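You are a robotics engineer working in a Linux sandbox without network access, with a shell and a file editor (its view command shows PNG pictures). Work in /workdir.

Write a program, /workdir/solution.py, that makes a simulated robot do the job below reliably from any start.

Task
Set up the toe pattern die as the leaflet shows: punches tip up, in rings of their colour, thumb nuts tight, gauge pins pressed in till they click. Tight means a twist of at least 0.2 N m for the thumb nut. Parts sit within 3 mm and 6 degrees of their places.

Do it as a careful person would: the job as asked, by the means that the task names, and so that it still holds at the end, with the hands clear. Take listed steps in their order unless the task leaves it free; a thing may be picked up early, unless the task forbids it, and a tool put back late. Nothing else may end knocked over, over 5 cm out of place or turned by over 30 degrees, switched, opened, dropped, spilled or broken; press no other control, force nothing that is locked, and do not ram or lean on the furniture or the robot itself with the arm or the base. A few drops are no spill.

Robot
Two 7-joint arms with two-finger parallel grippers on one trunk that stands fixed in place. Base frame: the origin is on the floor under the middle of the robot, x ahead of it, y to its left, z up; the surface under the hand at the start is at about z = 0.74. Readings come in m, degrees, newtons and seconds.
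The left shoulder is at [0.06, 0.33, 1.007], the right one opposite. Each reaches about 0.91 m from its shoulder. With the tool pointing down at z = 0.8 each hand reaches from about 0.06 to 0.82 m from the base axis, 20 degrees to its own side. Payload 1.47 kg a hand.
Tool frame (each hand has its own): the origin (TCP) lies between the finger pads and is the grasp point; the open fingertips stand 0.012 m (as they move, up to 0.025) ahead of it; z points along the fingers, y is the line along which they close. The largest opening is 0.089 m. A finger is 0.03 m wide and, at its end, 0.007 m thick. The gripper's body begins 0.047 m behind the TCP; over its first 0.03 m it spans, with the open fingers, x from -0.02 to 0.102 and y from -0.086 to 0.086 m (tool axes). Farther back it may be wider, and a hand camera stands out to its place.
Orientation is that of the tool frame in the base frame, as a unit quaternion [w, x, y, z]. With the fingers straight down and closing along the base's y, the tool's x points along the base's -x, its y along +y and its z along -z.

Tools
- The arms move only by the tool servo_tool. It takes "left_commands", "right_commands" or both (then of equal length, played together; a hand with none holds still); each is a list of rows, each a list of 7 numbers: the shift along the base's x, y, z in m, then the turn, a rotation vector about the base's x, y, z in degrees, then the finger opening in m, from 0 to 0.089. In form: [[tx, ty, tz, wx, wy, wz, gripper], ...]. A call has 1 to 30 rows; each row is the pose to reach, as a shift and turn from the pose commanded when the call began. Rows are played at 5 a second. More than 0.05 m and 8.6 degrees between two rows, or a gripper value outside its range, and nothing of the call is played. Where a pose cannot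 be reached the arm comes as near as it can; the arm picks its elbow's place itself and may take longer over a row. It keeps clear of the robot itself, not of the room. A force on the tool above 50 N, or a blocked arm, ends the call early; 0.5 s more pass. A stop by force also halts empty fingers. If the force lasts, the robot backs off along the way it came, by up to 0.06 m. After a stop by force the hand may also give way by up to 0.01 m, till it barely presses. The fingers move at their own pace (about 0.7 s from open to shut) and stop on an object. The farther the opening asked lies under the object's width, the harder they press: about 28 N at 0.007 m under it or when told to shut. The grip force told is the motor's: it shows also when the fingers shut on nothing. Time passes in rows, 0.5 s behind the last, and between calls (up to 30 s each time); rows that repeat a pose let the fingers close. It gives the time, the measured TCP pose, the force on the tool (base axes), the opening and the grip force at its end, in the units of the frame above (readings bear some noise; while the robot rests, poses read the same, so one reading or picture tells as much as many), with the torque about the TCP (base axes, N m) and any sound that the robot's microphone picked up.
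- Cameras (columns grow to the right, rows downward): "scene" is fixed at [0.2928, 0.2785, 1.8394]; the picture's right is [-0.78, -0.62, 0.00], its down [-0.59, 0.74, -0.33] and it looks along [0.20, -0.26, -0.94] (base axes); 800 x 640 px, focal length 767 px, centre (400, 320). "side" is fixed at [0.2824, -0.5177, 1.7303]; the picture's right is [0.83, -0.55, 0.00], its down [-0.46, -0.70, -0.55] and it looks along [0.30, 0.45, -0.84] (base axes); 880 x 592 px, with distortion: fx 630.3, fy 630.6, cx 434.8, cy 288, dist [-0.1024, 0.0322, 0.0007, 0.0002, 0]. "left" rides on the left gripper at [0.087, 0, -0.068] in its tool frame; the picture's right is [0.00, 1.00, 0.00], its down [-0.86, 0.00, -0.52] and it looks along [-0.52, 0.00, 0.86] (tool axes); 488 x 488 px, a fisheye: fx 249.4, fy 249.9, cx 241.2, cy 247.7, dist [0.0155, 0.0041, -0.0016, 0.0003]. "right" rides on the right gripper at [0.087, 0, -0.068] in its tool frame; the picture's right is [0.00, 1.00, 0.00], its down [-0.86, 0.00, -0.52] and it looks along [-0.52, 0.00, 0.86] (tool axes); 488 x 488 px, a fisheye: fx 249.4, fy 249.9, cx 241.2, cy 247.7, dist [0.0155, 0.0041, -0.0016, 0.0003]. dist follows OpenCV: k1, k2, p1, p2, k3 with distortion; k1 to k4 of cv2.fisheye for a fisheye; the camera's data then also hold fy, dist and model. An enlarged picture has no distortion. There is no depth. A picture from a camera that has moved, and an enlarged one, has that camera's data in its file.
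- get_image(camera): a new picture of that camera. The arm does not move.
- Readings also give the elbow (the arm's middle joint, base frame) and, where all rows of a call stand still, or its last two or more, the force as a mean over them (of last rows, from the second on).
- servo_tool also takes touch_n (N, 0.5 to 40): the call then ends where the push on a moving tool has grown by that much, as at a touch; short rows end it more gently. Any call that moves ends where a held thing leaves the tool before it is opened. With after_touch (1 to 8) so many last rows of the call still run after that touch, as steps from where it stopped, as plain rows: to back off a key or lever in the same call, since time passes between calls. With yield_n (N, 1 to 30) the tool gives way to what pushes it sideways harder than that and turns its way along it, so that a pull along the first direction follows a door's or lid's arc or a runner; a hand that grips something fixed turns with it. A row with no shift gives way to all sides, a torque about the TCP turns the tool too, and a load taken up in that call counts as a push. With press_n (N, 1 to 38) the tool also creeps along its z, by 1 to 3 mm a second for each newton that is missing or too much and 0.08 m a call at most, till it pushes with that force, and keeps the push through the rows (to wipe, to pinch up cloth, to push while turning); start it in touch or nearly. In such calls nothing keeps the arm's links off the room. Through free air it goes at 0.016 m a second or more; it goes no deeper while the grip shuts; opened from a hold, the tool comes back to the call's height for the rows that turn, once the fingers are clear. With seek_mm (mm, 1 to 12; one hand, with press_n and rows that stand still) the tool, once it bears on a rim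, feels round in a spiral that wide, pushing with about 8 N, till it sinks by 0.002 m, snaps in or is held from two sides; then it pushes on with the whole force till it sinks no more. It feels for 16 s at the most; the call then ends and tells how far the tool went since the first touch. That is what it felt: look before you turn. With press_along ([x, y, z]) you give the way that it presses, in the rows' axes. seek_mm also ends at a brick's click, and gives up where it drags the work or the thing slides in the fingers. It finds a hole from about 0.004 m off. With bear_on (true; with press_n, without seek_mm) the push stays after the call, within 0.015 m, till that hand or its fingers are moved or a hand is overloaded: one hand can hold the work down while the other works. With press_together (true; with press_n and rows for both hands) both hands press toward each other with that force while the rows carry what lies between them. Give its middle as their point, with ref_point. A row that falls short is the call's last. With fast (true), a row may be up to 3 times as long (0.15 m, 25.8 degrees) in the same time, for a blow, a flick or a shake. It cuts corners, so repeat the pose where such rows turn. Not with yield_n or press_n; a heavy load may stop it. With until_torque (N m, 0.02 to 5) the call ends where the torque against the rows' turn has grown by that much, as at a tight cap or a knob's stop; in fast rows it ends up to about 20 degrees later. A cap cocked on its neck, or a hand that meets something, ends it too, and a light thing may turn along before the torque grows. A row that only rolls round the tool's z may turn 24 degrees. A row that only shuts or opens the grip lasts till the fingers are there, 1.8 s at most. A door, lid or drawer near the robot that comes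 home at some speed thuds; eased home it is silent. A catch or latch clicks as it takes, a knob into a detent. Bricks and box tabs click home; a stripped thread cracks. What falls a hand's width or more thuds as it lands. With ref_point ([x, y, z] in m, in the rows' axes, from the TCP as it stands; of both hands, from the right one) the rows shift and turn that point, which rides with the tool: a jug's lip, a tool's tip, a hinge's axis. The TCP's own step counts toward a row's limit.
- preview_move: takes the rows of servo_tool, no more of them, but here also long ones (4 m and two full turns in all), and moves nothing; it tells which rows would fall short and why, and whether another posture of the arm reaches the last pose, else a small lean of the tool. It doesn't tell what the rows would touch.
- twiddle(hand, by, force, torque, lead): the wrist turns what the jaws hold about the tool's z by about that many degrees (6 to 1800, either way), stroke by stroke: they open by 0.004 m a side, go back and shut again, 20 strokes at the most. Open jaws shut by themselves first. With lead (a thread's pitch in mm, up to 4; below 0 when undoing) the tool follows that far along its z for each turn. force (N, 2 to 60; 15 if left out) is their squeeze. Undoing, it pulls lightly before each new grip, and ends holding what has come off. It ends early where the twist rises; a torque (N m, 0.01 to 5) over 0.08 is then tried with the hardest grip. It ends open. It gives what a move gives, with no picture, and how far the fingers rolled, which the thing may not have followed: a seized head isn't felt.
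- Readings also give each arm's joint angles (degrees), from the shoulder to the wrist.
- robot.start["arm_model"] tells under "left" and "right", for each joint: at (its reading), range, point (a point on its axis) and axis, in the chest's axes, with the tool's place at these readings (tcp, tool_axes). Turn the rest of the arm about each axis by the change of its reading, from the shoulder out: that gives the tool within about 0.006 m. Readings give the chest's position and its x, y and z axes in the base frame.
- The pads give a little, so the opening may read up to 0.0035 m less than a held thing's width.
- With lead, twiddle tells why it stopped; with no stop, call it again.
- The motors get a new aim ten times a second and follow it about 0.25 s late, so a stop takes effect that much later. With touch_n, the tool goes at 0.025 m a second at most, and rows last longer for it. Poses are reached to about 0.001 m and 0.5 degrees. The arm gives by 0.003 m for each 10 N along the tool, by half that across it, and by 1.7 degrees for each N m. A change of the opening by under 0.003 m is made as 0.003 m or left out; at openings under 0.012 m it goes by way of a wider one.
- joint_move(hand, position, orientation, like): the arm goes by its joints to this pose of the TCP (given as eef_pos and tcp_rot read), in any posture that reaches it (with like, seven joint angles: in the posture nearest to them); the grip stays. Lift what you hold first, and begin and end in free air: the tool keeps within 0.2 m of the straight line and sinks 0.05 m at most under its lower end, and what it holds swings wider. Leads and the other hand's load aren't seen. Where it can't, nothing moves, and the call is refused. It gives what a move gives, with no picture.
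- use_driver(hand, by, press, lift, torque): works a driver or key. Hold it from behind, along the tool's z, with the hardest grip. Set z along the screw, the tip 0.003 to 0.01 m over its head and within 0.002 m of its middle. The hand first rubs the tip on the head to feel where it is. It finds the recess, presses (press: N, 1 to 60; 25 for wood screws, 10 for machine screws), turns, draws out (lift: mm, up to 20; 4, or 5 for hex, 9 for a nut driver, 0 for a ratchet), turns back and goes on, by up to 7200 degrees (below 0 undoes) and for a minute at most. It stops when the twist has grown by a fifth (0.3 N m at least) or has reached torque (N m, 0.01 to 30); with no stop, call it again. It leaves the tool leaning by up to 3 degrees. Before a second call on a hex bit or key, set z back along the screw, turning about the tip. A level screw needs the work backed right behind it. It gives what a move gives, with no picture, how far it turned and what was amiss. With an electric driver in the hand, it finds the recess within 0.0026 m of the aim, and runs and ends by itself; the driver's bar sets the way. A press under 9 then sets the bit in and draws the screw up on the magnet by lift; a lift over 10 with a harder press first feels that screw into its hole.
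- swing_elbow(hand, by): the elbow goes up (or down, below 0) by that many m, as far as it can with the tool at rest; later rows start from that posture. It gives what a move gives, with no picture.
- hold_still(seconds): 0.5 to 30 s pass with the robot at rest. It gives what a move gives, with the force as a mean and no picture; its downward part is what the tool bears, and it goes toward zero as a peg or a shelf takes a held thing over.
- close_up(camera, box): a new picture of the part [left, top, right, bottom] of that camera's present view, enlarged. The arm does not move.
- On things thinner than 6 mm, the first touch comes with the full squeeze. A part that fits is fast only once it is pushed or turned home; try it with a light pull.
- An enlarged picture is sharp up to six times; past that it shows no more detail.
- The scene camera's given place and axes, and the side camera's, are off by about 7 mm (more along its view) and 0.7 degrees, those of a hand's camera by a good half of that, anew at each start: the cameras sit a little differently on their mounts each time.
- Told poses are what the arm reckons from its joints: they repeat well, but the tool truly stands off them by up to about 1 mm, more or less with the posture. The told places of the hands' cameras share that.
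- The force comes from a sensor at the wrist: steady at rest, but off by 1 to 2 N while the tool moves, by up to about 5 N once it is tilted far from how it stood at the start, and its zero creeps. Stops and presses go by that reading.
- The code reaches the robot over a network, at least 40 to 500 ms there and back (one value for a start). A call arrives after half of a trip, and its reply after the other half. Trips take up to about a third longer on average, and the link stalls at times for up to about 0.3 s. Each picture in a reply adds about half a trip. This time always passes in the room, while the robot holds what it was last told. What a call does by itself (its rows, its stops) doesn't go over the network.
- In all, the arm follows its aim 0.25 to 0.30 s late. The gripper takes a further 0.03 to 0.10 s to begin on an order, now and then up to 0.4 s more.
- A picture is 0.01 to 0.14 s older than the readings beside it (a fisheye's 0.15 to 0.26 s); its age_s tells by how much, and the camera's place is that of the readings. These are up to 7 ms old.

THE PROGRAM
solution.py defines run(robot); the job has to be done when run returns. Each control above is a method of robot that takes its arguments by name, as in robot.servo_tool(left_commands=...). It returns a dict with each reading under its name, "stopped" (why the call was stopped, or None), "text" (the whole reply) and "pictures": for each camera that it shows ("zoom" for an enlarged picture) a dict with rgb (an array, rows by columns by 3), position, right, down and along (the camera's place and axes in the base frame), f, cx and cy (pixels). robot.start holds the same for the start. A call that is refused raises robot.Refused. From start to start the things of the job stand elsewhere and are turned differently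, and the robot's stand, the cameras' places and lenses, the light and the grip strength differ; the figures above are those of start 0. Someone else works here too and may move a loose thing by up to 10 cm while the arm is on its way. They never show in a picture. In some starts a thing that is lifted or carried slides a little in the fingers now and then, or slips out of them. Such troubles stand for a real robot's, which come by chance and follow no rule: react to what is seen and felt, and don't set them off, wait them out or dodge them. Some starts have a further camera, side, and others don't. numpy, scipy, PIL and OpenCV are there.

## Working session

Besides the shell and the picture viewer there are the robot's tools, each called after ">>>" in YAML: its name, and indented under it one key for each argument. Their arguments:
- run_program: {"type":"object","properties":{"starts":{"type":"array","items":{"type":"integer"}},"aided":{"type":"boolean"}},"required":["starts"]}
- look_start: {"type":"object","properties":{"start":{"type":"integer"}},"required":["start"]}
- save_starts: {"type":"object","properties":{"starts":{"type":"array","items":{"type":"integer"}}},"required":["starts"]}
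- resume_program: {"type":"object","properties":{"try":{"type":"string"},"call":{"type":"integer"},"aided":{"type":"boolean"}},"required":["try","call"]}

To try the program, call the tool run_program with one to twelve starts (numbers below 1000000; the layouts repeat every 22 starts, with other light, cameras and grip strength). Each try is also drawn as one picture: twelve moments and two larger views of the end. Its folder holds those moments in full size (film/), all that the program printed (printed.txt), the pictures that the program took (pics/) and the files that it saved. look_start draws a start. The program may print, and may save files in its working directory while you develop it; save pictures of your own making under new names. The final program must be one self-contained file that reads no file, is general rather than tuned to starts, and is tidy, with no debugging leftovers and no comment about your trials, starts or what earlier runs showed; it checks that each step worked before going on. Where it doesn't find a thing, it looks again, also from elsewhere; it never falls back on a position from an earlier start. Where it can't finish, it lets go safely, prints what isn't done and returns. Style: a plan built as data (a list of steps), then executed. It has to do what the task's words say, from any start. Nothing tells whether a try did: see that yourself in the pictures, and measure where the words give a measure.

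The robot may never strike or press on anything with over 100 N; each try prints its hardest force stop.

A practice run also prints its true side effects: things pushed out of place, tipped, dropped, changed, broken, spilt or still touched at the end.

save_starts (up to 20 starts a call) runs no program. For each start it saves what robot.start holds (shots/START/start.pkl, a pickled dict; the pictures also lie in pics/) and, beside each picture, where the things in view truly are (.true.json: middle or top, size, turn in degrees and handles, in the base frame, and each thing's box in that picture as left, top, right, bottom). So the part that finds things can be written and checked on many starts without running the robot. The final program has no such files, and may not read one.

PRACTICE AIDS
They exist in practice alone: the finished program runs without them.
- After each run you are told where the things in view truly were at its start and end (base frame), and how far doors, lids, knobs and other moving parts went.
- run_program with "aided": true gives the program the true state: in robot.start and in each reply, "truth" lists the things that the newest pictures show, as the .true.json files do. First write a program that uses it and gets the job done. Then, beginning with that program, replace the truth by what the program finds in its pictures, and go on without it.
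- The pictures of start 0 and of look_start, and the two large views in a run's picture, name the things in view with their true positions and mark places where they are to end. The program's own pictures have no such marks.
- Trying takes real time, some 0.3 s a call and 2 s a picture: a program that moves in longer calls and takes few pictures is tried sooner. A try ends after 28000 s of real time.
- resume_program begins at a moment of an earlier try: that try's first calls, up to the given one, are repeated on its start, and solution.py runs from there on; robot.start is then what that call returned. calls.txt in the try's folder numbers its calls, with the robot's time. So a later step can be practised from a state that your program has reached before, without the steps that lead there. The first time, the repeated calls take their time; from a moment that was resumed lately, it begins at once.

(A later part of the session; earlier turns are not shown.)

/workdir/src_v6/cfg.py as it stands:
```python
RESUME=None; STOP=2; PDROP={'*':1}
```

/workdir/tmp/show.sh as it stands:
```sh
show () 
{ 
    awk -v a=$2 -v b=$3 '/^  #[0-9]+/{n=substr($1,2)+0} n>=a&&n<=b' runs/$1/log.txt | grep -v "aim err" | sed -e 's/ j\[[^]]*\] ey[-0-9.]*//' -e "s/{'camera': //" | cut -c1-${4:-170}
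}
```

```bash
cd /workdir && . tmp/show.sh; show 036_start2049 327 407 190 | grep -v "close_up\|joint l\|gauge_pin\|_punch\|_plate\|block\|leaflet\|get_image\|rail\|stud\|lug" | tail -42; show 036_start2049 407 720 190 | grep "choose\|>>\|touch_n.*stopped\|^      spring" | cut -c1-150
```

```text
      medium punch [667.0, 2.1, 764.0] yaw 15.1 placed
      small punch [666.8, 97.1, 764.0] yaw 135.1 placed
      small punch [667.0, -16.9, 764.0] yaw 75.1 placed
      small punch [680.8, 60.1, 764.0] yaw 30.1 placed
      small punch [680.9, 20.1, 764.0] yaw 60.1 placed
      small punch [652.8, 60.0, 764.0] yaw 60.1 placed
      small punch [652.9, 20.0, 764.0] yaw 15.1 placed
      stripper plate [665.5, 356.0, 760.0] yaw 11.4 
      spring [581.0, -85.2, 740.0] yaw -0.0 
      thumb nut [674.7, -192.5, 740.0] yaw -0.0 
      thumb nut [810.6, -205.8, 740.0] yaw 0.0 
      spring [702.2, -384.0, 740.0] yaw -0.0 
      gauge pin [612.9, -276.9, 745.3] yaw 5.5 
      gauge pin [597.5, -117.7, 745.3] yaw 5.5 
  -- choose spring at [702.2, -384.0, 740.0] right att [-0.0, 15.0, -0.0] gap 21/37 cost 12.1  cpu 1.4
  #385 t685 servo r 11  p[704.2, -383.9, 816.2] g36.8 F[-0.1, -0.4, 0.6] 
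    f0386_222_spring sup 0.97/118 at [702.57, -384.24, 740.24] yaw -0.00 d [0.4, -0.25, 0.24, 0.09, 0.06, -0.0]
  #387 t686 servo r 2  p[704.3, -384.6, 792.9] g36.8 F[-0.1, -0.2, -0.1] 
  #388 t688 servo r 6 {'touch_n': 5} p[704.3, -384.8, 770.7] g36.8 F[-0.5, -0.1, 0.4] 
  #389 t690 servo r 3  p[704.2, -384.8, 770.8] g20.9 F[-0.2, 0.0, 0.4] 
  #390 t691 servo r 3  p[704.6, -384.7, 793.2] g20.9 F[-0.2, -0.1, 0.2] 
  #391 t698 servo r 30  p[685.4, -121.6, 797.0] g20.9 F[0.0, -0.5, 0.3] 
  #392 t705 servo r 30  p[668.7, 113.5, 860.3] g20.9 F[-0.3, -0.5, 0.4] 
  #393 t706 servo r 4  p[667.6, 123.4, 869.4] g20.9 F[-0.2, -0.7, 0.1] 
    f0394_223_spring sup 0.89/99 at [667.04, 122.21, 838.37] yaw 44.86 d [0.38, -0.65, -0.47, -0.17, 0.15, -0.0]
    f0395_224_die sup 0.97/139 at [675.16, 40.78, 740.04] yaw -0.06 d [0.79, 0.7, 0.04, 0.06, -0.16, -0.17]
  -- let_down target [667.62, 122.74, 782.11] drop 0.0 att [44.8, 15.3, 0.3] hold [-9.2, 0.67, 29.66, 178.13, -0.19, 23.68]
  #396 t708 servo r 5 {'touch_n': 6} p[667.4, 123.1, 852.5] g20.9 F[-0.6, -0.6, 0.2] 
  #397 t710 servo r 3  p[667.8, 124.0, 851.3] g20.9 F[-0.6, -0.8, 0.0] 
  #398 t714 servo r 17 {'touch_n': 5} p[668.0, 123.9, 813.0] g20.9 F[-0.5, -0.7, 0.2] 
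  #399 t715 servo r 3  p[668.0, 123.9, 813.0] g28.7 F[-0.4, -0.4, -0.1] 
  #400 t716 servo r 4  p[668.3, 123.5, 857.9] g28.7 F[-0.2, -0.1, 0.2] 
    f0401_225_spring sup 0.95/82 at [667.02, 123.16, 782.37] yaw 44.94 d [-0.13, 0.71, 0.27, 0.16, 0.33, -0.0]
==== state 14 at call 401, real 666 s, cpu 58 s
  -- choose spring at [581.0, -85.2, 740.0] right att [90.0, -0.0, 0.0] gap 21/29 cost 24.7  cpu 2.2
  #402 t720 servo r 1  p[667.5, 123.0, 874.9] g28.7 F[-0.6, -0.7, 0.2] 
  #403 t723 servo r 12  p[580.6, -80.6, 814.8] g36.8 F[-0.8, -0.5, -0.5] 
    f0404_226_spring sup 1.00/118 at [581.01, -85.22, 740.32] yaw -0.00 d [0.04, -0.07, 0.32, -0.01, 0.02, -0.0]
  #405 t724 servo r 2  p[581.4, -79.8, 792.7] g28.7 F[-0.4, -0.5, 0.0] 
  #406 t726 servo r 6 {'touch_n': 5} p[581.7, -80.2, 777.0] g28.7 F[-0.5, -0.9, 0.1] ["stopped in row 6 (right hand): the force on the tool changed by as much as was asked; the commanded pos
>> Setback: the fingers met something beside the spring
  #407 t728 servo r 3  p[581.7, -80.2, 777.0] g33.9 F[-0.6, -0.8, 0.0] 
      spring [666.7, 122.1, 782.0] yaw 45.1 placed
      spring [581.2, -85.1, 740.0] yaw -0.0 
  -- choose spring at [581.2, -85.1, 740.0] left att [-75.0, 55.0, -0.0] gap 21/29 cost 50.8 STOPOVER ([500.0, 40.0, 740.0], 0) cpu 1.5
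  #439 t763 servo l 6 {'touch_n': 5} p[576.6, -73.0, 770.7] g28.7 F[1.3, -0.7, -0.4] ["stopped in row 6 (left hand): the force on the tool changed by 
>> Setback: the fingers met something beside the spring
      spring [666.7, 122.1, 782.0] yaw 45.1 placed
      spring [580.9, -85.3, 740.0] yaw -0.0 
  -- choose spring at [580.9, -85.3, 740.0] right att [-90.0, -0.0, 0.0] gap 21/29 cost 24.6  cpu 2.3
  #473 t802 servo r 6 {'touch_n': 5} p[581.5, -80.4, 777.4] g28.7 F[-0.7, -0.8, 0.2] ["stopped in row 6 (right hand): the force on the tool changed by
>> Setback: the fingers met something beside the spring
      spring [666.7, 122.1, 782.0] yaw 45.1 placed
      spring [580.8, -85.6, 740.0] yaw 0.0 
  -- choose spring at [580.8, -85.6, 740.0] right att [90.0, -0.0, 0.0] gap 21/29 cost 27.2  cpu 1.6
  #507 t840 servo r 6 {'touch_n': 5} p[582.4, -80.3, 777.0] g29.3 F[-1.2, -1.0, 0.4] ["stopped in row 6 (right hand): the force on the tool changed by
>> Setback: the fingers met something beside the spring
      spring [666.7, 122.1, 782.0] yaw 45.1 placed
      spring [581.1, -84.4, 740.0] yaw 0.0 
  -- choose spring at [581.1, -84.4, 740.0] right att [-75.0, -0.0, 0.0] gap 21/29 cost 27.0  cpu 2.4
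  #541 t877 servo r 6 {'touch_n': 5} p[581.1, -80.7, 777.2] g28.7 F[-0.8, -0.7, 0.6] ["stopped in row 6 (right hand): the force on the tool changed by
>> Setback: the fingers met something beside the spring
      spring [666.7, 122.1, 782.0] yaw 45.1 placed
      spring [581.2, -85.1, 740.0] yaw -0.0 
  -- choose spring at [581.2, -85.1, 740.0] left att [-75.0, 55.0, -0.0] gap 21/29 cost 54.7 STOPOVER ([500.0, 40.0, 740.0], 0) cpu 1.0
  #578 t916 servo l 6 {'touch_n': 5} p[578.5, -75.8, 774.5] g28.7 F[1.4, -0.4, -0.3] ["stopped in row 6 (left hand): the force on the tool changed by 
>> Setback: the fingers met something beside the spring
      spring [666.7, 122.1, 782.0] yaw 45.1 placed
      spring [581.4, -85.4, 740.0] yaw -0.0 
>> Setback: the hands cannot get at the spring
      spring [666.7, 122.1, 782.0] yaw 45.1 placed
      spring [581.0, -85.3, 740.0] yaw -0.0 
  -- choose spring at [581.0, -85.3, 740.0] right att [90.0, -0.0, 0.0] gap 21/29 cost 30.8  cpu 2.1
  #640 t978 servo r 6 {'touch_n': 5} p[582.5, -80.7, 777.1] g28.4 F[-1.1, -1.0, 0.4] ["stopped in row 6 (right hand): the force on the tool changed by
>> Setback: the fingers met something beside the spring
      spring [666.7, 122.1, 782.0] yaw 45.1 placed
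      spring [581.2, -84.7, 740.0] yaw 0.0 
  -- choose spring at [581.2, -84.7, 740.0] right att [-75.0, -0.0, 0.0] gap 21/29 cost 30.6  cpu 1.7
  #674 t1016 servo r 6 {'touch_n': 5} p[581.2, -80.8, 777.2] g28.7 F[-0.6, -1.0, 0.5] ["stopped in row 5 (right hand): the force on the tool changed b
>> Setback: the fingers met something beside the spring
      spring [666.7, 122.1, 782.0] yaw 45.1 placed
      spring [581.2, -85.1, 740.0] yaw -0.0 
  -- choose spring at [581.2, -85.1, 740.0] left att [-75.0, 55.0, 0.0] gap 21/29 cost 56.4 STOPOVER ([500.0, 40.0, 740.0], 0) cpu 1.5
  #719 t1070 servo l 4 {'touch_n': 5} p[496.4, 54.4, 767.9] g20.3 F[1.5, -0.1, -0.1] ["stopped in row 4 (left hand): the force on the tool changed by 
```

```bash
cd /workdir && . tmp/show.sh; show 036_start2050 143 162 210 | grep -v "close_up" ; echo; show 036_start2051 222 262 210 | grep -v "close_up" | cut -c1-190
```

```text
  #143 t318 servo r 3  p[643.1, -61.6, 833.7] g7.9 F[0.3, -0.3, -0.7] 
  #144 t320 servo r 10 {'touch_n': 5} p[643.5, -61.4, 827.5] g7.9 F[0.4, -0.2, -0.4] ["stopped in row 6 (right hand): the force on the tool changed by as much as was asked; the commanded pose now lies on the ro
  #145 t321 servo r 3  p[642.4, -60.5, 833.3] g7.9 F[0.2, -0.2, -0.5] 
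  #146 t324 servo r 10 {'touch_n': 5} p[642.7, -60.7, 827.0] g7.9 F[0.4, -0.4, -0.3] ["stopped in row 6 (right hand): the force on the tool changed by as much as was asked; the commanded pose now lies on the ro
  #147 t325 servo r 3  p[641.8, -61.9, 833.2] g7.9 F[0.3, -0.2, -0.8] 
  #148 t328 servo r 10 {'touch_n': 5} p[642.8, -62.6, 826.3] g7.9 F[2.0, 0.1, -0.4] ["stopped in row 6 (right hand): the force on the tool changed by as much as was asked; the commanded pose now lies on the row
  #149 t329 servo r 3  p[640.0, -60.4, 833.4] g7.9 F[1.2, 1.7, -0.6] 
  #150 t331 servo r 10 {'touch_n': 5} p[641.1, -60.6, 826.4] g7.9 F[1.5, 0.6, 0.2] ["stopped in row 5 (right hand): the force on the tool changed by as much as was asked; the commanded pose now lies on the row'
  #151 t333 servo r 3  p[643.2, -61.7, 832.7] g7.9 F[0.1, -0.1, -0.8] 
  #152 t335 servo r 10 {'touch_n': 5} p[644.3, -61.7, 825.6] g7.9 F[0.1, -0.3, -0.4] ["stopped in row 6 (right hand): the force on the tool changed by as much as was asked; the commanded pose now lies on the ro
  #153 t338 servo r 9  p[641.7, -59.7, 852.0] g7.9 F[0.3, -0.3, -0.5] 
    f0154_105_medium_punch sup 0.40/126 at [630.37, -62.85, 798.37] yaw 15.07 d [-6.37, -1.74, -5.83, -1.53, 9.52, -0.02]
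    f0155_106_punch_holder sup 0.97/393 at [616.79, -58.99, 764.14] yaw -0.22 d [-0.28, 0.73, 0.14, -0.06, 0.05, -0.32]
  -- let_down target [635.79, -59.07, 764.12] drop 0.0 att [14.7, -2.2, -1.2] hold [-3.65, -2.44, 47.93, -177.06, -23.3, 3.07]
  #156 t342 servo r 5 {'touch_n': 6} p[641.6, -59.7, 833.8] g7.9 F[0.4, 0.0, -0.4] 
  #157 t344 servo r 3  p[641.6, -59.5, 833.1] g7.9 F[0.1, 0.1, -0.4] 
  #158 t346 servo r 10 {'touch_n': 5} p[643.2, -59.2, 824.4] g7.9 F[0.3, -0.3, -0.6] ["stopped in row 7 (right hand): the force on the tool changed by as much as was asked; the commanded pose now lies on the ro
  #159 t348 servo r 3  p[641.9, -59.4, 824.6] g12.8 F[0.2, -0.1, -0.5] 
  #160 t350 servo r 4  p[641.7, -59.6, 869.7] g12.8 F[0.3, -0.3, -0.3] 
    f0161_107_medium_punch sup 0.38/130 at [636.0, -59.74, 769.52] yaw -0.23 d [0.21, -0.68, 5.4, -1.34, -0.63, -0.0]
  #162 t353 servo r 1  p[641.6, -59.5, 874.4] g12.8 F[0.2, -0.2, -0.2] 

  #222 t404 servo r 3  p[666.4, -64.9, 833.3] g8.0 F[0.3, -0.4, -0.7] 
  #223 t406 servo r 10 {'touch_n': 5} p[666.9, -65.3, 829.2] g8.0 F[0.4, -0.6, -0.6] ["stopped in row 5 (right hand): the force on the tool changed by as much as was asked; the commanded pos
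  #224 t407 servo r 3  p[666.5, -68.8, 833.1] g8.0 F[0.4, -0.2, -0.8] 
  #225 t409 servo r 10 {'touch_n': 5} p[667.1, -68.4, 829.7] g8.0 F[0.2, -0.2, -0.3] ["stopped in row 5 (right hand): the force on the tool changed by as much as was asked; the commanded pos
  #226 t414 servo r 20  p[665.1, -68.6, 855.6] g8.0 F[0.1, -0.4, -0.9] 
  #227 t416 servo r 9  p[664.8, -68.9, 852.1] g8.0 F[0.2, -0.3, -0.6] 
    f0228_138_small_punch sup 0.50/143 at [662.4, -69.29, 802.1] yaw 89.97 d [-1.1, 4.16, -1.95, 2.73, 1.61, 0.01]
    f0229_139_punch_holder sup 0.95/332 at [665.86, -10.57, 764.36] yaw 0.02 d [-0.42, 0.09, 0.36, 0.06, 0.0, 0.29]
  -- let_down target [665.88, -67.57, 764.31] drop 0.0 att [90.0, 0.7, 1.3] hold [0.31, 2.84, 48.0, 178.67, 0.04, 1.05]
  #230 t418 servo r 5 {'touch_n': 6} p[663.8, -68.6, 834.5] g8.0 F[0.4, -0.1, -0.7] 
  #231 t420 servo r 3  p[663.6, -68.6, 833.6] g8.0 F[0.5, -0.2, -0.8] 
  #232 t421 servo r 10 {'touch_n': 5} p[664.5, -68.2, 829.5] g8.0 F[0.3, -0.2, -0.1] ["stopped in row 5 (right hand): the force on the tool changed by as much as was asked; the commanded pos
  #233 t423 servo r 3  p[664.2, -69.8, 833.8] g8.0 F[0.2, -0.2, -0.6] 
  #234 t424 servo r 10 {'touch_n': 5} p[665.0, -69.3, 829.7] g8.0 F[0.1, -0.4, 0.1] ["stopped in row 5 (right hand): the force on the tool changed by as much as was asked; the commanded pose
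  #235 t426 servo r 3  p[664.2, -67.2, 832.7] g8.0 F[0.3, -0.4, -0.8] 
  #236 t427 servo r 10 {'touch_n': 5} p[664.8, -67.3, 829.5] g8.0 F[-0.1, -0.5, 0.1] ["stopped in row 5 (right hand): the force on the tool changed by as much as was asked; the commanded pos
  #237 t429 servo r 3  p[663.4, -68.9, 833.4] g8.0 F[0.2, -0.4, -0.7] 
  #238 t430 servo r 10 {'touch_n': 5} p[663.8, -68.1, 829.7] g8.0 F[-0.1, -0.1, 0.0] ["stopped in row 5 (right hand): the force on the tool changed by as much as was asked; the commanded pos
  #239 t431 servo r 3  p[665.4, -68.1, 833.4] g8.0 F[0.4, -0.1, -0.8] 
  #240 t433 servo r 10 {'touch_n': 5} p[665.8, -67.9, 829.7] g8.0 F[0.1, -0.3, 0.0] ["stopped in row 5 (right hand): the force on the tool changed by as much as was asked; the commanded pose
  #241 t434 servo r 3  p[663.9, -70.7, 832.5] g8.0 F[0.1, -0.3, -0.7] 
  #242 t436 servo r 10 {'touch_n': 5} p[664.1, -70.4, 829.6] g8.0 F[0.1, -0.1, -0.3] ["stopped in row 5 (right hand): the force on the tool changed by as much as was asked; the commanded pos
  #243 t437 servo r 3  p[664.3, -66.1, 833.4] g8.0 F[0.2, -0.3, -0.9] 
  #244 t439 servo r 10 {'touch_n': 5} p[664.0, -66.2, 829.6] g8.0 F[0.2, -0.1, -0.2] ["stopped in row 5 (right hand): the force on the tool changed by as much as was asked; the commanded pos
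  #245 t442 servo r 8  p[664.4, -68.5, 852.0] g8.0 F[0.1, -0.5, -0.7] 
    f0246_140_small_punch sup 0.43/135 at [664.64, -70.11, 802.43] yaw 89.72 d [-2.54, 1.58, -1.53, -0.98, 3.89, 0.01]
    f0247_141_punch_holder sup 0.97/330 at [665.72, -10.71, 764.47] yaw 0.03 d [-0.56, -0.05, 0.47, 0.05, -0.0, 0.3]
  -- let_down target [665.74, -67.71, 764.42] drop 0.0 att [90.0, 0.7, 1.3] hold [0.31, 2.84, 48.0, 178.67, 0.04, 1.05]
  #248 t444 servo r 5 {'touch_n': 6} p[663.8, -68.7, 833.9] g8.0 F[0.2, -0.2, -0.5] 
  #249 t445 servo r 3  p[663.6, -68.8, 832.8] g8.0 F[0.2, -0.4, -0.6] 
  #250 t447 servo r 10 {'touch_n': 5} p[663.8, -68.7, 829.6] g8.0 F[0.4, -0.3, -0.3] ["stopped in row 5 (right hand): the force on the tool changed by as much as was asked; the commanded pos
  #251 t448 servo r 3  p[664.2, -69.6, 833.6] g8.0 F[0.0, -0.2, -0.4] 
  #252 t449 servo r 10 {'touch_n': 5} p[664.4, -69.6, 829.4] g8.0 F[0.5, -0.2, -0.3] ["stopped in row 3 (right hand): the force on the tool changed by as much as was asked; the commanded pos
  #253 t450 servo r 3  p[664.1, -67.3, 833.5] g8.0 F[0.1, -0.2, -0.7] 
  #254 t452 servo r 10 {'touch_n': 5} p[664.2, -67.6, 829.5] g8.0 F[0.1, -0.6, -0.3] ["stopped in row 5 (right hand): the force on the tool changed by as much as was asked; the commanded pos
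  #255 t454 servo r 3  p[663.4, -68.9, 833.6] g8.0 F[0.3, -0.4, -0.7] 
  #256 t455 servo r 10 {'touch_n': 5} p[663.9, -68.8, 829.5] g8.0 F[0.1, -0.5, 0.0] ["stopped in row 5 (right hand): the force on the tool changed by as much as was asked; the commanded pose
  #257 t456 servo r 3  p[664.6, -68.2, 833.6] g8.0 F[0.2, -0.3, -0.8] 
  #258 t458 servo r 10 {'touch_n': 5} p[665.2, -68.2, 829.3] g8.0 F[0.2, -0.2, -0.1] ["stopped in row 5 (right hand): the force on the tool changed by as much as was asked; the commanded pos
  #259 t459 servo r 3  p[663.8, -71.0, 833.5] g8.0 F[0.3, -0.3, -0.6] 
  #260 t461 servo r 10 {'touch_n': 5} p[664.4, -70.9, 829.5] g8.0 F[0.3, -0.5, -0.3] ["stopped in row 5 (right hand): the force on the tool changed by as much as was asked; the commanded pos
  #261 t462 servo r 3  p[663.8, -66.6, 833.4] g8.0 F[0.5, -0.5, -0.9] 
  #262 t464 servo r 10 {'touch_n': 5} p[664.0, -66.5, 829.4] g8.0 F[0.2, -0.3, -0.2] ["stopped in row 5 (right hand): the force on the tool changed by as much as was asked; the commanded pos
>> Setback: the small punch does not go in
```

```bash
cd /workdir; wc -l src/*.py; cat build.sh; cat src/cfg.py; cat src/p1_geometry.py src/p3_arm.py
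```

```text
    57 src/base0.py
     1 src/cfg.py
    83 src/dev.py
   101 src/devrun.py
   288 src/p1_geometry.py
   351 src/p2_vision.py
   292 src/p3_arm.py
   288 src/p4_bench.py
    91 src/p4_search.py
   307 src/p5_planner.py
   470 src/p6_job.py
    19 src/p7_main.py
    11 src/probe1.py
  2359 total
#!/bin/bash
# usage: build.sh [extra dev files...]
cd /workdir; for f in src/p[1-9]_*.py "$@"; do cat $f; done > solution.py; python3 -m pyflakes solution.py 2>/dev/null; python3 -c "import ast;ast.parse(open('solution.py').read())"
RESUME=None; STOP=20; PDROP={'*':0,'spring':0.8,'thumb nut':0.9,'gauge pin':0.9,'stripper plate':1}
"""Sets up the toe pattern die as its leaflet shows.

Lengths are in millimetres and angles in degrees; poses are 4 x 4 matrices in the base frame.
Every thing has its origin in the middle of its underside, with z up.
"""
import re
from collections import namedtuple
from contextlib import suppress
from functools import cached_property, lru_cache
from itertools import cycle, product

import cv2
import numpy as np
from scipy.ndimage import maximum_filter1d
from scipy.optimize import least_squares
from scipy.spatial.transform import Rotation


# ---------------------------------------------------------------- poses

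def rigid(rotation, position):
    pose = np.eye(4)
    pose[:3, :3], pose[:3, 3] = rotation, position
    return pose


def at(x=0.0, y=0.0, z=0.0, yaw=0.0):
    c, s = np.cos(np.radians(yaw)), np.sin(np.radians(yaw))
    return rigid([[c, -s, 0], [s, c, 0], [0, 0, 1]], (x, y, z))


def motion(step):
    """The pose made of a shift step[:3] and a rotation vector step[3:]."""
    return rigid(cv2.Rodrigues(np.radians(np.asarray(step[3:], float)))[0], step[:3])


def inverse(pose):
    return rigid(pose[:3, :3].T, -pose[:3, :3].T @ pose[:3, 3])


def apply(pose, points):
    return np.asarray(points, float) @ pose[:3, :3].T + pose[:3, 3]


def shifted(pose, shift):
    return rigid(pose[:3, :3], pose[:3, 3] + shift)


def raised(pose, height):
    return shifted(pose, (0, 0, height))


def yaw_of(pose):
    """How far a thing is turned on the bench. Things that lie tilted are kept with their y axis level."""
    return np.degrees(np.arctan2(-pose[..., 0, 1], pose[..., 1, 1]))


def heading_of(tool):
    return wrapped(yaw_of(tool) + 180)


def tilt_of(pose):
    return np.degrees(np.arccos(np.clip(pose[..., 2, 2], -1, 1)))


def wrapped(angle):
    return (angle + 180) % 360 - 180


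def apart(a, b):
    """The level distance between two poses."""
    return np.hypot(*(a[:2, 3] - b[:2, 3]))


def tipped(tilt):
    return motion((0, 0, 0, 0, tilt, 0))


UPRIGHT, LEANING, LYING, FLIPPED = 0, 23, 90, 180


def stance_of(pose):
    return 90 * round(tilt_of(pose) / 90)


def tool_pose(position, heading, lean=0.0, roll=0.0):
    """Heading is the bearing of the hand's camera; lean swings the fingers toward that side."""
    return at(*position, heading) @ tipped(-lean) @ motion((0, 0, 0, 180 + roll, 0, 0))


def attitude_of(tool):
    """Heading, lean and roll of a tool pose."""
    return Rotation.from_matrix(tool[:3, :3] * (1, -1, -1)).as_euler("ZYX", degrees=True) * (1, -1, 1)


# ---------------------------------------------------------------- shapes

def circle(x, y, z, radius, count=24):
    """Points and tangents of a level circle."""
    angle = (np.arange(count) + 0.5) * 2 * np.pi / count
    out = np.column_stack([np.cos(angle), np.sin(angle), np.zeros(count)])
    return (x, y, z) + radius * out, np.cross((0, 0, 1), out)


def line(start, end, count):
    along = np.subtract(end, start, dtype=float)
    return np.linspace(start, end, count), np.tile(along / np.linalg.norm(along), (count, 1))


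def joined(curves):
    return np.vstack([c[0] for c in curves]), np.vstack([c[1] for c in curves])


def box_distance(points, low, high):
    outside = np.maximum(low - points, points - high)
    return np.linalg.norm(np.maximum(outside, 0), axis=-1) + np.minimum(outside.max(-1), 0)


class Slab:
    """A flat box, long along its y, with circles (x, y, radius) on its top. Dim sides merge with its shadow."""

    slender = False

    def __init__(self, width, length, height, circles=(), dim_sides=False):
        self.width, self.length, self.height, self.circles = width, length, height, circles
        self.dim_sides = dim_sides
        self.low = np.array([-width / 2, -length / 2, 0])
        self.high = np.array([width / 2, length / 2, height])
        self.bearings = np.array(list(product(np.linspace(5 - width / 2, width / 2 - 5, 5),
                                              np.linspace(5 - length / 2, length / 2 - 5, 17), [0])))

    def outline(self, eye):
        """Points and tangents of the edges that show from eye."""
        curves = [circle(x, y, self.height, radius, 16) for x, y, radius in self.circles]
        for axis, side in product((0, 1), (-1, 1)):
            ends = np.zeros((2, 3))
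            ends[:, axis] = side * self.high[axis]
            ends[:, 1 - axis] = 8 - self.high[1 - axis], self.high[1 - axis] - 8
            count, tall = 20 + int(self.high[1 - axis] / 5), self.height > 10
            side_shows = side * eye[axis] > self.high[axis] and not self.dim_sides
            if side_shows:
                curves.append(line(*ends, count // 4 if tall else count))
            if tall or not side_shows:
                curves.append(line(*(ends + (0, 0, self.height)), count))
        return joined(curves)

    def distance(self, points):
        return box_distance(points, self.low, self.high)


class Turned:
    """A round thing with a profile of corners (z, radius) from its foot up, and circles (z, radius) on its ends."""

    def __init__(self, profile, circles):
        self.height, self.radius = np.max(profile, axis=0)
        self.corners, self.circles = np.array([(0, 0), *profile, (self.height, 0)], float), circles
        self.sides = np.diff(self.corners, axis=0)
        self.slender = self.height > 4 * self.radius
        self.width = 2 * self.radius
        self.drums = [(z, z + rise, radius) for (z, radius), (rise, flare) in zip(self.corners, self.sides)
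                      if rise > 7 and not flare]
        self.low = np.array([-self.radius, -self.radius, 0])
        self.high = np.array([self.radius, self.radius, self.height])
        along = np.linspace(2, self.height - 2, 12)
        side = [*zip(along, np.interp(along, *self.corners.T)), *([] if self.slender else profile)]
        self.bearings = np.array([(0, 0, 0), (0, 0, self.height), *[(radius, 0, z) for z, radius in side]])

    def outline(self, eye):
        """Points and tangents of the edges that show from eye."""
        away = max(np.hypot(eye[0], eye[1]), 1e-6)
        toward = np.array([eye[0], eye[1], 0]) / away
        across = np.cross((0, 0, 1), toward)
        curves = [circle(0, 0, z, radius, 32) for z, radius in self.circles
                  if (eye[2] > self.height if z else eye[2] < 0)]
        for (z, radius), below, above in zip(self.corners[1:], self.sides, self.sides[1:]):
            points, tangents = circle(0, 0, z, radius, 32)
            out = away * (points @ toward) / radius - radius
            facing = [rise * out > flare * (eye[2] - z) for rise, flare in (below, above)]
            curves.append((points[facing[0] != facing[1]], tangents[facing[0] != facing[1]]))
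            rise, flare = above
            k = (radius + (eye[2] - z) * flare / rise) / away if rise > 1.5 else 1
            for side in (-1, 1) if abs(k) < 1 else ():
                out = k * toward + side * np.sqrt(1 - k * k) * across
                curves.append(line(radius * out + (0, 0, z), (radius + flare) * out + (0, 0, z + rise), 3 + int(rise / 2)))
        points, tangents = joined(curves)
        way = eye - points
        way /= np.linalg.norm(way, axis=1, keepdims=True)
        shown = self.distance(points[:, None] + np.arange(1, 25)[:, None] * way[:, None]).min(1) > -0.4
        return points[shown], tangents[shown]

    def streaks(self, eye):
        """Points and tangents of lines along the side that faces eye, as the light mirrored in it draws them."""
        curves = []
        for turn in np.arctan2(eye[1], eye[0]) + np.array([-0.6, 0, 0.6]):
            out = np.array([np.cos(turn), np.sin(turn), 0])
            curves += [line(radius * out + (0, 0, z), (radius + flare) * out + (0, 0, z + rise), 3 + int(rise / 2))
                       for (z, radius), (rise, flare) in zip(self.corners, self.sides) if rise > 1.5]
        return joined(curves)

    def distance(self, points):
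        away, z = np.hypot(points[..., 0], points[..., 1]), points[..., 2]
        offsets = np.stack([z, away], -1)[..., None, :] - self.corners[:-1]
        along = np.clip((offsets * self.sides).sum(-1) / (self.sides ** 2).sum(-1), 0, 1)
        distance = np.linalg.norm(offsets - along[..., None] * self.sides, axis=-1).min(-1)
        return np.where(away < np.interp(z, *self.corners.T), -distance, distance)


class Stand:
    """The leaflet on its tent-shaped stand; the origin is the middle of its front foot."""

    low, high = np.array([0, -210, 0]), np.array([290, 210, 262])

    def outline(self, _):
        corners = [(0, -210, 0), (0, 210, 0), (145, 210, 262), (145, -210, 262)]
        return joined([line(corners[k - 1], corners[k], 50) for k in range(4)])

    def distance(self, points):
        x, y, z = points.T
        return np.maximum(0.875 * (abs(x - 145) - 145) + 0.484 * z, abs(y) - 210)


def punch_shape(tip):
    return Turned([(0, 3.3), (0.8, 4), (33, 4), (38, tip), (40, tip)], [(40, tip), (40, tip - 0.45)])


# ---------------------------------------------------------------- the parts and the plan

TABLE = 740.0
PITCH, SHANK = 1.25, 8
TWIST, TIGHT = 0.32, 0.22
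STUDS = [(0, 82), (0, -82)]
GAUGE_HOLES = [(55, 45), (55, -45)]
RINGS = {"large punch": [(0, 0)],
         "medium punch": [(19, 0), (-19, 0), (0, 38), (0, -38)],
         "small punch": [(0, 57), (0, -57), (14, 20), (14, -20), (-14, 20), (-14, -20)]}
PATTERN = [place for places in RINGS.values() for place in places]
SLOTS = list(product((-40, 0, 40), (-80, -40, 0, 40, 80)))
SLOT_FLOOR = 5.0
STUD_LINE = at(-7.5, 0, 20)

SHAPES = {
    "die": Slab(135, 250, 20, [(x - 7.5, y, 4.1) for x, y in GAUGE_HOLES]),
    "stud": Turned([(0, 5), (43, 5), (43, 4), (56, 4), (57, 3)], [(57, 3)]),
    "lug": Slab(28, 26, 12),
    "rack": Slab(240, 170, 6.5),
    "rail": Slab(240, 14, 20),
    "block": Slab(120, 200, 18, dim_sides=True),
    "leaflet": Stand(),
    "backing plate": Slab(56, 196, 4, [(x, y, 5.5) for x, y in STUDS]),
    "punch holder": Slab(56, 196, 18, [(x, y, 5.5) for x, y in STUDS]
                         + [(x, y, radius) for x, y in PATTERN for radius in (4.3, 7.35)]),
    "stripper plate": Slab(56, 196, 6, [(x, y, 5.5) for x, y in STUDS] + [(x, y, 4.8) for x, y in PATTERN]),
    "large punch": punch_shape(3.42),
    "medium punch": punch_shape(2.45),
    "small punch": punch_shape(1.5),
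    "spring": Turned([(0, 10.5), (16, 10.5)], [(16, 10.5), (16, 5.6), (0, 10.5), (0, 5.6)]),
    "thumb nut": Turned([(0, 9), (7.8, 9), (7.8, 14.3), (15.8, 14.3), (18, 13.7)],
                        [(18, 13.7), (18, 4.3), (0, 9), (0, 4.3)]),
    "gauge pin": Turned([(0, 3.7), (0.4, 4), (39.5, 4), (39.5, 7), (61, 7), (63, 5.5)], [(63, 5.5)]),
}
PLATES = {"stripper plate": "red", "backing plate": "dark", "punch holder": "light"}
STANDING_IN_BLOCK = (*RINGS, "gauge pin")
LYING_LOOSE = ("spring", "thumb nut")

# bite: how far below its top the fingertips take a part; guide: the thing that its place is measured from;
# the heights of its foot over the die: seat at the end, rest when let down, drop at most when let go,
# mouth where it starts to go in; push: the force with which it is pushed in before it is let go.
Handling = namedtuple("Handling", "bite guide seat rest drop mouth push", defaults=[0])
HANDLING = {
    "backing plate": Handling(8, "die", 0, 0, 9, 57),
    "punch holder": Handling(15, "die", 4, 4, 10, 57),
    **{kind: Handling(17, "punch holder", 4, 4, 15, 22) for kind in RINGS},
    "spring": Handling(12, "die", 22, 22, 38, 57),
    "stripper plate": Handling(11, "die", 38, 38, 40, 57),
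    "thumb nut": Handling(11, "die", 44, 52, 52, 57),
    "gauge pin": Handling(18, "die", -12.5, -12.5, -5, 0, push=19),
}

Step = namedtuple("Step", "kind place finish", defaults=[None])
PLAN = [
    Step("backing plate", (0, 0)),
    Step("punch holder", (0, 0)),
    *[Step(kind, place) for kind, places in RINGS.items() for place in places],
    *[Step("spring", place) for place in STUDS],
    Step("stripper plate", (0, 0)),
    *[Step("thumb nut", place, "screw_tight") for place in STUDS],
    *[Step("gauge pin", place, "press_home") for place in GAUGE_HOLES],
]

# ---------------------------------------------------------------- the arms

class Setback(Exception):
    """Something went wrong that a new attempt may mend."""


class Impasse(Exception):
    """The job cannot go on."""


def pose_of(aim):
    return tool_pose(aim[:3], *aim[3:])


class Linkage:
    """An arm's joints, to foresee where its elbow goes: the arm follows a path with the least joint motion."""

    def __init__(self, start, side):
        model = start["arm_model"][side]
        self.chest = rigid(np.transpose(start["chest axes"]), 1000 * np.array(start["chest position"]))
        self.points, self.rest = 1000 * np.array(model["point"]), np.array(model["at"])
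        self.axes = np.array(model["axis"]) / np.linalg.norm(model["axis"], axis=1, keepdims=True)
        self.tool = rigid(np.transpose(model["tool_axes"]), 1000 * np.array(model["tcp"]))

    def place(self, joints):
        """The joints' points and axes, and the tool's pose."""
        link, points, axes = self.chest, [], []
        for point, axis, angle in zip(self.points, self.axes, joints - self.rest):
            points.append(apply(link, point))
            axes.append(link[:3, :3] @ axis)
            link = link @ at(*point) @ motion(np.r_[0, 0, 0, axis * angle]) @ at(*-point)
        return np.array(points), np.array(axes), link @ self.tool

    def follow(self, joints, goal, swing=0.0):
        """The joints with the tool brought to a nearby goal, and the elbow swung round by about swing."""
        for turn in (swing, 0):
            points, axes, tool = self.place(joints)
            slopes = np.hstack([np.cross(axes, tool[:3, 3] - points) / 300, axes]).T
            error = np.r_[(goal[:3, 3] - tool[:3, 3]) / 300, cv2.Rodrigues(goal[:3, :3] @ tool[:3, :3].T)[0].ravel()]
            step = slopes.T @ np.linalg.solve(slopes @ slopes.T + 1e-4 * np.eye(6), error)
            free = np.linalg.svd(slopes)[2][-1]
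            joints = joints + np.degrees(step) + turn * np.sign(np.linalg.det([*slopes, free])) * free
        return joints

    def swings(self, joints, pose):
        """Ways to other postures that hold the tool at the pose, each as a list of postures a short swing apart."""
        for swing in (-12, 12):
            way = [joints]
            for _ in range(7):
                way.append(self.follow(self.follow(way[-1], pose, swing), pose, swing))
                if (abs(way[-1]) > 170).any():
                    break
                yield way[1:]

    def excess(self, joints, poses, wall):
        """How far, on the way through the poses, the elbow's housing passes the wall or a joint its easy range."""
        worst = -np.inf
        for pose in poses:
            joints = self.follow(joints, pose)
            points, axes, _ = self.place(joints)
            worst = max(worst, points[3, 1] + 65 * abs(axes[3, 1]) + 62 - wall, *(abs(joints[[0, 2]]) - 80) / 2)
        return worst


class Arm:
    """One arm with its gripper and camera. Its aim is the commanded (x, y, z, heading, lean, roll)."""

    def __init__(self, robot, side):
        self.robot, self.side = robot, side
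        self.outward = 1 if side == "left" else -1
        self.shoulder = np.array([60, 330 * self.outward, 1007])
        self.linkage = Linkage(robot.start, side)
        self.heard = ""
        self.read(robot.start)
        self.take_aim()
        self.opening = self.gap
        self.lens = robot.start["pictures"][side]
        self.mount = inverse(self.pose) @ View(self.lens).told
        self.correction = np.eye(4)
        self.load, self.hold, self.span = None, None, 0.0

    def read(self, reply):
        w, x, y, z = reply[self.side + "_tcp_rot"]
        self.pose = rigid(Rotation.from_quat([x, y, z, w]).as_matrix(), 1000 * np.array(reply[self.side + "_eef_pos"]))
        self.gap = 1000 * reply[self.side + "_finger_gap"]
        self.joints = np.array(reply[self.side + "_joint angles"])
        self.force = np.array(reply[self.side + "_wrist_force"])
        self.stopped = reply.get("stopped") or ("out of reach" if "out of reach" in reply.get("text", "") else "")
        self.heard += str(reply.get("heard") or "")

    # ---- where it can go

    @property
    def aimed(self):
        return pose_of(self.aim)

    def take_aim(self):
        """Takes the measured pose for the commanded one, till readings at rest in free air tell better."""
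        self.aim = self.coordinates(self.pose, self.bearing(self.pose) + self.outward * self.joints[6])
        self.readings = 0

    def bearing(self, pose):
        return np.degrees(np.arctan2(pose[..., 1, 3] - self.shoulder[1], pose[..., 0, 3] - self.shoulder[0]))

    def coordinates(self, tool, near=None):
        """A tool pose as an aim, with the heading wound so that the wrist stays within its range."""
        near = self.bearing(tool) if near is None else near
        heading, lean, roll = attitude_of(tool)
        return np.r_[tool[:3, 3], near + wrapped(heading - near), lean, roll]

    def winding(self, tool):
        return abs(wrapped(heading_of(tool) - self.bearing(tool)))

    def spare_reach(self, tool, lift=0.0):
        axis = tool[..., :3, 2]
        wrist = tool[..., :3, 3] + (0, 0, lift) - 246.8 * axis - self.shoulder
        along = (wrist * axis).sum(-1)
        return 641 - np.hypot(along, np.linalg.norm(np.cross(wrist, axis), axis=-1) - 76)

    def wrist_bend(self, tool):
        """Roughly how far the wrist is from bending over backward, where it would have to flip."""
        way = tool[..., :2, 3] - self.shoulder[:2]
        away, axis = np.linalg.norm(way, axis=-1), tool[..., :2, 2]
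        forward, sideways = (axis * way).sum(-1) / away, abs(axis[..., 0] * way[..., 1] - axis[..., 1] * way[..., 0]) / away
        return away / 8 - 19 - 1.35 * np.degrees(np.arcsin(forward)) + 0.3 * np.degrees(np.arcsin(sideways))

    @property
    def twisted(self):
        return self.joints[5] < -10 or (abs(self.joints[[0, 2, 4]]) > 105).any()

    def drawn_in(self, tool):
        """The tool pose, brought toward the shoulder till it is well within reach."""
        inward = np.r_[self.shoulder[:2] - tool[:2, 3], 0]
        for share in np.arange(0, 0.5, 0.004):
            if self.spare_reach(shifted(tool, share * inward)) > 2:
                break
        return shifted(tool, share * inward)

    def course(self, poses, stride):
        """Aims at most stride apart that lead from the present aim through the poses."""
        aims = [self.aim]
        for pose in poses:
            goal = self.coordinates(pose)
            change = goal - aims[-1]
            count = max(np.linalg.norm(change[:3]) / stride, abs(change[3:]).sum() / 8, 1)
            aims += list(np.linspace(aims[-1], goal, int(np.ceil(count - 1e-6)) + 1)[1:])
        return aims[1:]

    def route(self, poses, stride):
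        """The poses of a course, kept within reach."""
        return [self.drawn_in(pose_of(aim)) for aim in self.course(poses, stride)]

    # ---- moving

    def play(self, aims, **options):
        """Runs through the aims in one call. Tells whether it got there; only what options ask for may stop it."""
        start, back = self.aim, self.aimed[:3, :3].T
        rows = [[*(aim[:3] - start[:3]) / 1000,
                 *Rotation.from_matrix(pose_of(aim)[:3, :3] @ back).as_rotvec(degrees=True),
                 min(self.opening, 89) / 1000] for aim in aims]
        self.read(self.robot.servo_tool(**{self.side + "_commands": np.array(rows).tolist()}, **options))
        self.aim, way = aims[-1], aims[-1] - start
        touched = "touch_n" in options and "as was asked" in self.stopped
        if touched:
            self.aim = start + way * ((self.pose[:3, 3] - start[:3]) @ way[:3]) / (way[:3] @ way[:3] + 1e-9)
        elif self.stopped:
            self.take_aim()
        if self.load and self.gap < 0.45 * self.span:
            thing, self.load = self.load, None
            thing.pose = self.pose @ self.hold
            raise Setback(f"the {thing.kind} slipped out of the fingers")
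        if self.stopped and not touched:
            raise Setback(f"the {self.side} arm was stopped: {self.stopped}")
        return not touched

    def move(self, *poses, opening=None, stride=40, rest=2):
        """Goes through the poses in free air."""
        self.opening = self.opening if opening is None else opening
        aims = self.course(poses, stride)
        aims += aims[-1:] * rest
        while aims:
            count = 30 if np.ptp([aim[3] for aim in [self.aim] + aims[:30]]) < 140 else 20
            self.play(aims[:count])
            aims = aims[count:]
        if rest:
            error = self.coordinates(self.pose, self.aim[3]) - self.aim
            if self.readings and np.linalg.norm(error[:3]) > 6:
                self.take_aim()
                raise Setback(f"the {self.side} arm fell short of its aim")
            self.readings += 1
            self.aim = self.aim + error / min(self.readings, 6)

    def feel(self, pose, force, stride=2.5):
        """Goes straight to the pose, or till it touches with that force. Tells whether it got there."""
        aims = self.course([pose], max(stride, np.linalg.norm(pose[:3, 3] - self.aim[:3]) / 28))
        return self.play(aims + aims[-1:], touch_n=force)

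    def wipe(self, shift):
        """Goes by a level shift while it presses down."""
        self.play([self.aim] * 3 + self.course([shifted(self.aimed, shift)], 3), press_n=12, press_along=[0, 0, -1])
        self.take_aim()

    def push(self, point, goal, force):
        """Pushes a point (in the tool's frame) down to the goal, with that force at most. Tells whether it clicked.

        The arm yields sideways under load, so each step steers back.
        """
        self.heard, unloaded = "", self.force[2]
        for _ in range(45):
            x, y, z = goal - apply(self.pose, point)
            if self.heard or z > 0 or self.force[2] - unloaded > force:
                break
            self.play([self.aim + (x, y, -2, 0, 0, 0)] * 2)
        clicked = "snap" in self.heard or "click" in self.heard
        self.move(self.pose, rest=0)
        return clicked

    def grip(self, opening):
        self.opening = opening
        self.play([self.aim] * 3)

    def seize(self, thing, width):
        """Shuts the fingers on a thing of that width and holds it. Tells whether it was there."""
        self.grip(0)
        if abs(self.gap + 1 - width) > 3:
            return False
        self.load, self.hold, self.span = thing, inverse(self.pose) @ thing.pose, self.gap
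        self.hold[1, 3] -= apply(self.hold, (0, 0, thing.shape.height / 2))[1]
        return True

    def release(self):
        self.load = None
        self.grip(release_gap(self.gap))

    def screw(self, degrees, torque):
        """Turns a nut by strokes. Gives the twist at which that ended: the torque, what the grip bore, or none."""
        self.read(self.robot.twiddle(hand=self.side, by=degrees, torque=torque, lead=np.copysign(PITCH, degrees).item()))
        self.take_aim()
        self.opening = self.gap
        borne = re.search(r"at about ([\d.]+) N m", self.stopped)
        return torque if "rose to the torque" in self.stopped else float(borne[1]) if borne else 0.0

    def take_posture(self, pose, joints):
        x, y, z, w = Rotation.from_matrix(pose[:3, :3]).as_quat().tolist()
        self.read(self.robot.joint_move(hand=self.side, position=(pose[:3, 3] / 1000).tolist(),
                                        orientation=[w, x, y, z], like=joints.tolist()))
        self.aim = self.coordinates(pose, self.aim[3])

    def unwind(self, pose):
        """Goes to a pose in open space, where it takes its easiest posture."""
        with suppress(Setback):
            self.move(rigid(self.aimed[:3, :3], pose[:3, 3]))
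        self.take_posture(pose, np.array([0, -29, 9, 143, 0, 35, 10]))
        self.take_aim()

    def mind_posture(self, route, wall):
        """Swings the elbow first where the route would wind the arm up or take it to the wall."""
        excess, here = self.linkage.excess(self.joints, route, wall), self.drawn_in(raised(self.aimed, 15))
        if excess < 0:
            return
        rated = [(self.linkage.excess(way[-1], route, wall) + len(way), way) for way in self.linkage.swings(self.joints, here)]
        for joints in min([(excess - 3, [])] + rated, key=lambda pair: pair[0])[1]:
            self.take_posture(here, joints)

    def unlock_elbow(self):
        """Bends an elbow that has come straight, which moves of the tool alone cannot do."""
        if self.joints[3] < 20:
            self.take_posture(self.drawn_in(raised(self.pose, 40)), self.joints + (0, -20, 0, 45, 0, -20, 0))

    # ---- looking

    @property
    def eye(self):
        return self.pose @ self.mount @ self.correction

    def screens(self):
        return [(self.pose, low - 0.5, high + 0.5) for low, high in hand_boxes(self.gap)[:-3]]

    def look(self):
        """A whole picture from the hand's camera."""
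        return View(self.robot.get_image(camera=self.side)["pictures"][self.side], self.correction, self.screens())

    def zoom(self, shape, pose, margin):
        """An enlarged picture of where a shape at that pose would show."""
        corners = apply(pose, box_points(shape.low - margin, shape.high + margin, 40))
        whole = View(self.lens)
        pixels = whole.pixels(apply(inverse(self.eye), corners))
        low, high = np.clip(pixels.min(0), 30, whole.size - 70), np.clip(pixels.max(0), 70, whole.size - 30)
        grow = np.maximum(40 - (high - low), 0) / 2
        reply = self.robot.close_up(camera=self.side, box=[int(v) for v in (*(low - grow), *(high + grow))])
        return View(reply["pictures"]["zoom"], self.correction, self.screens())
```

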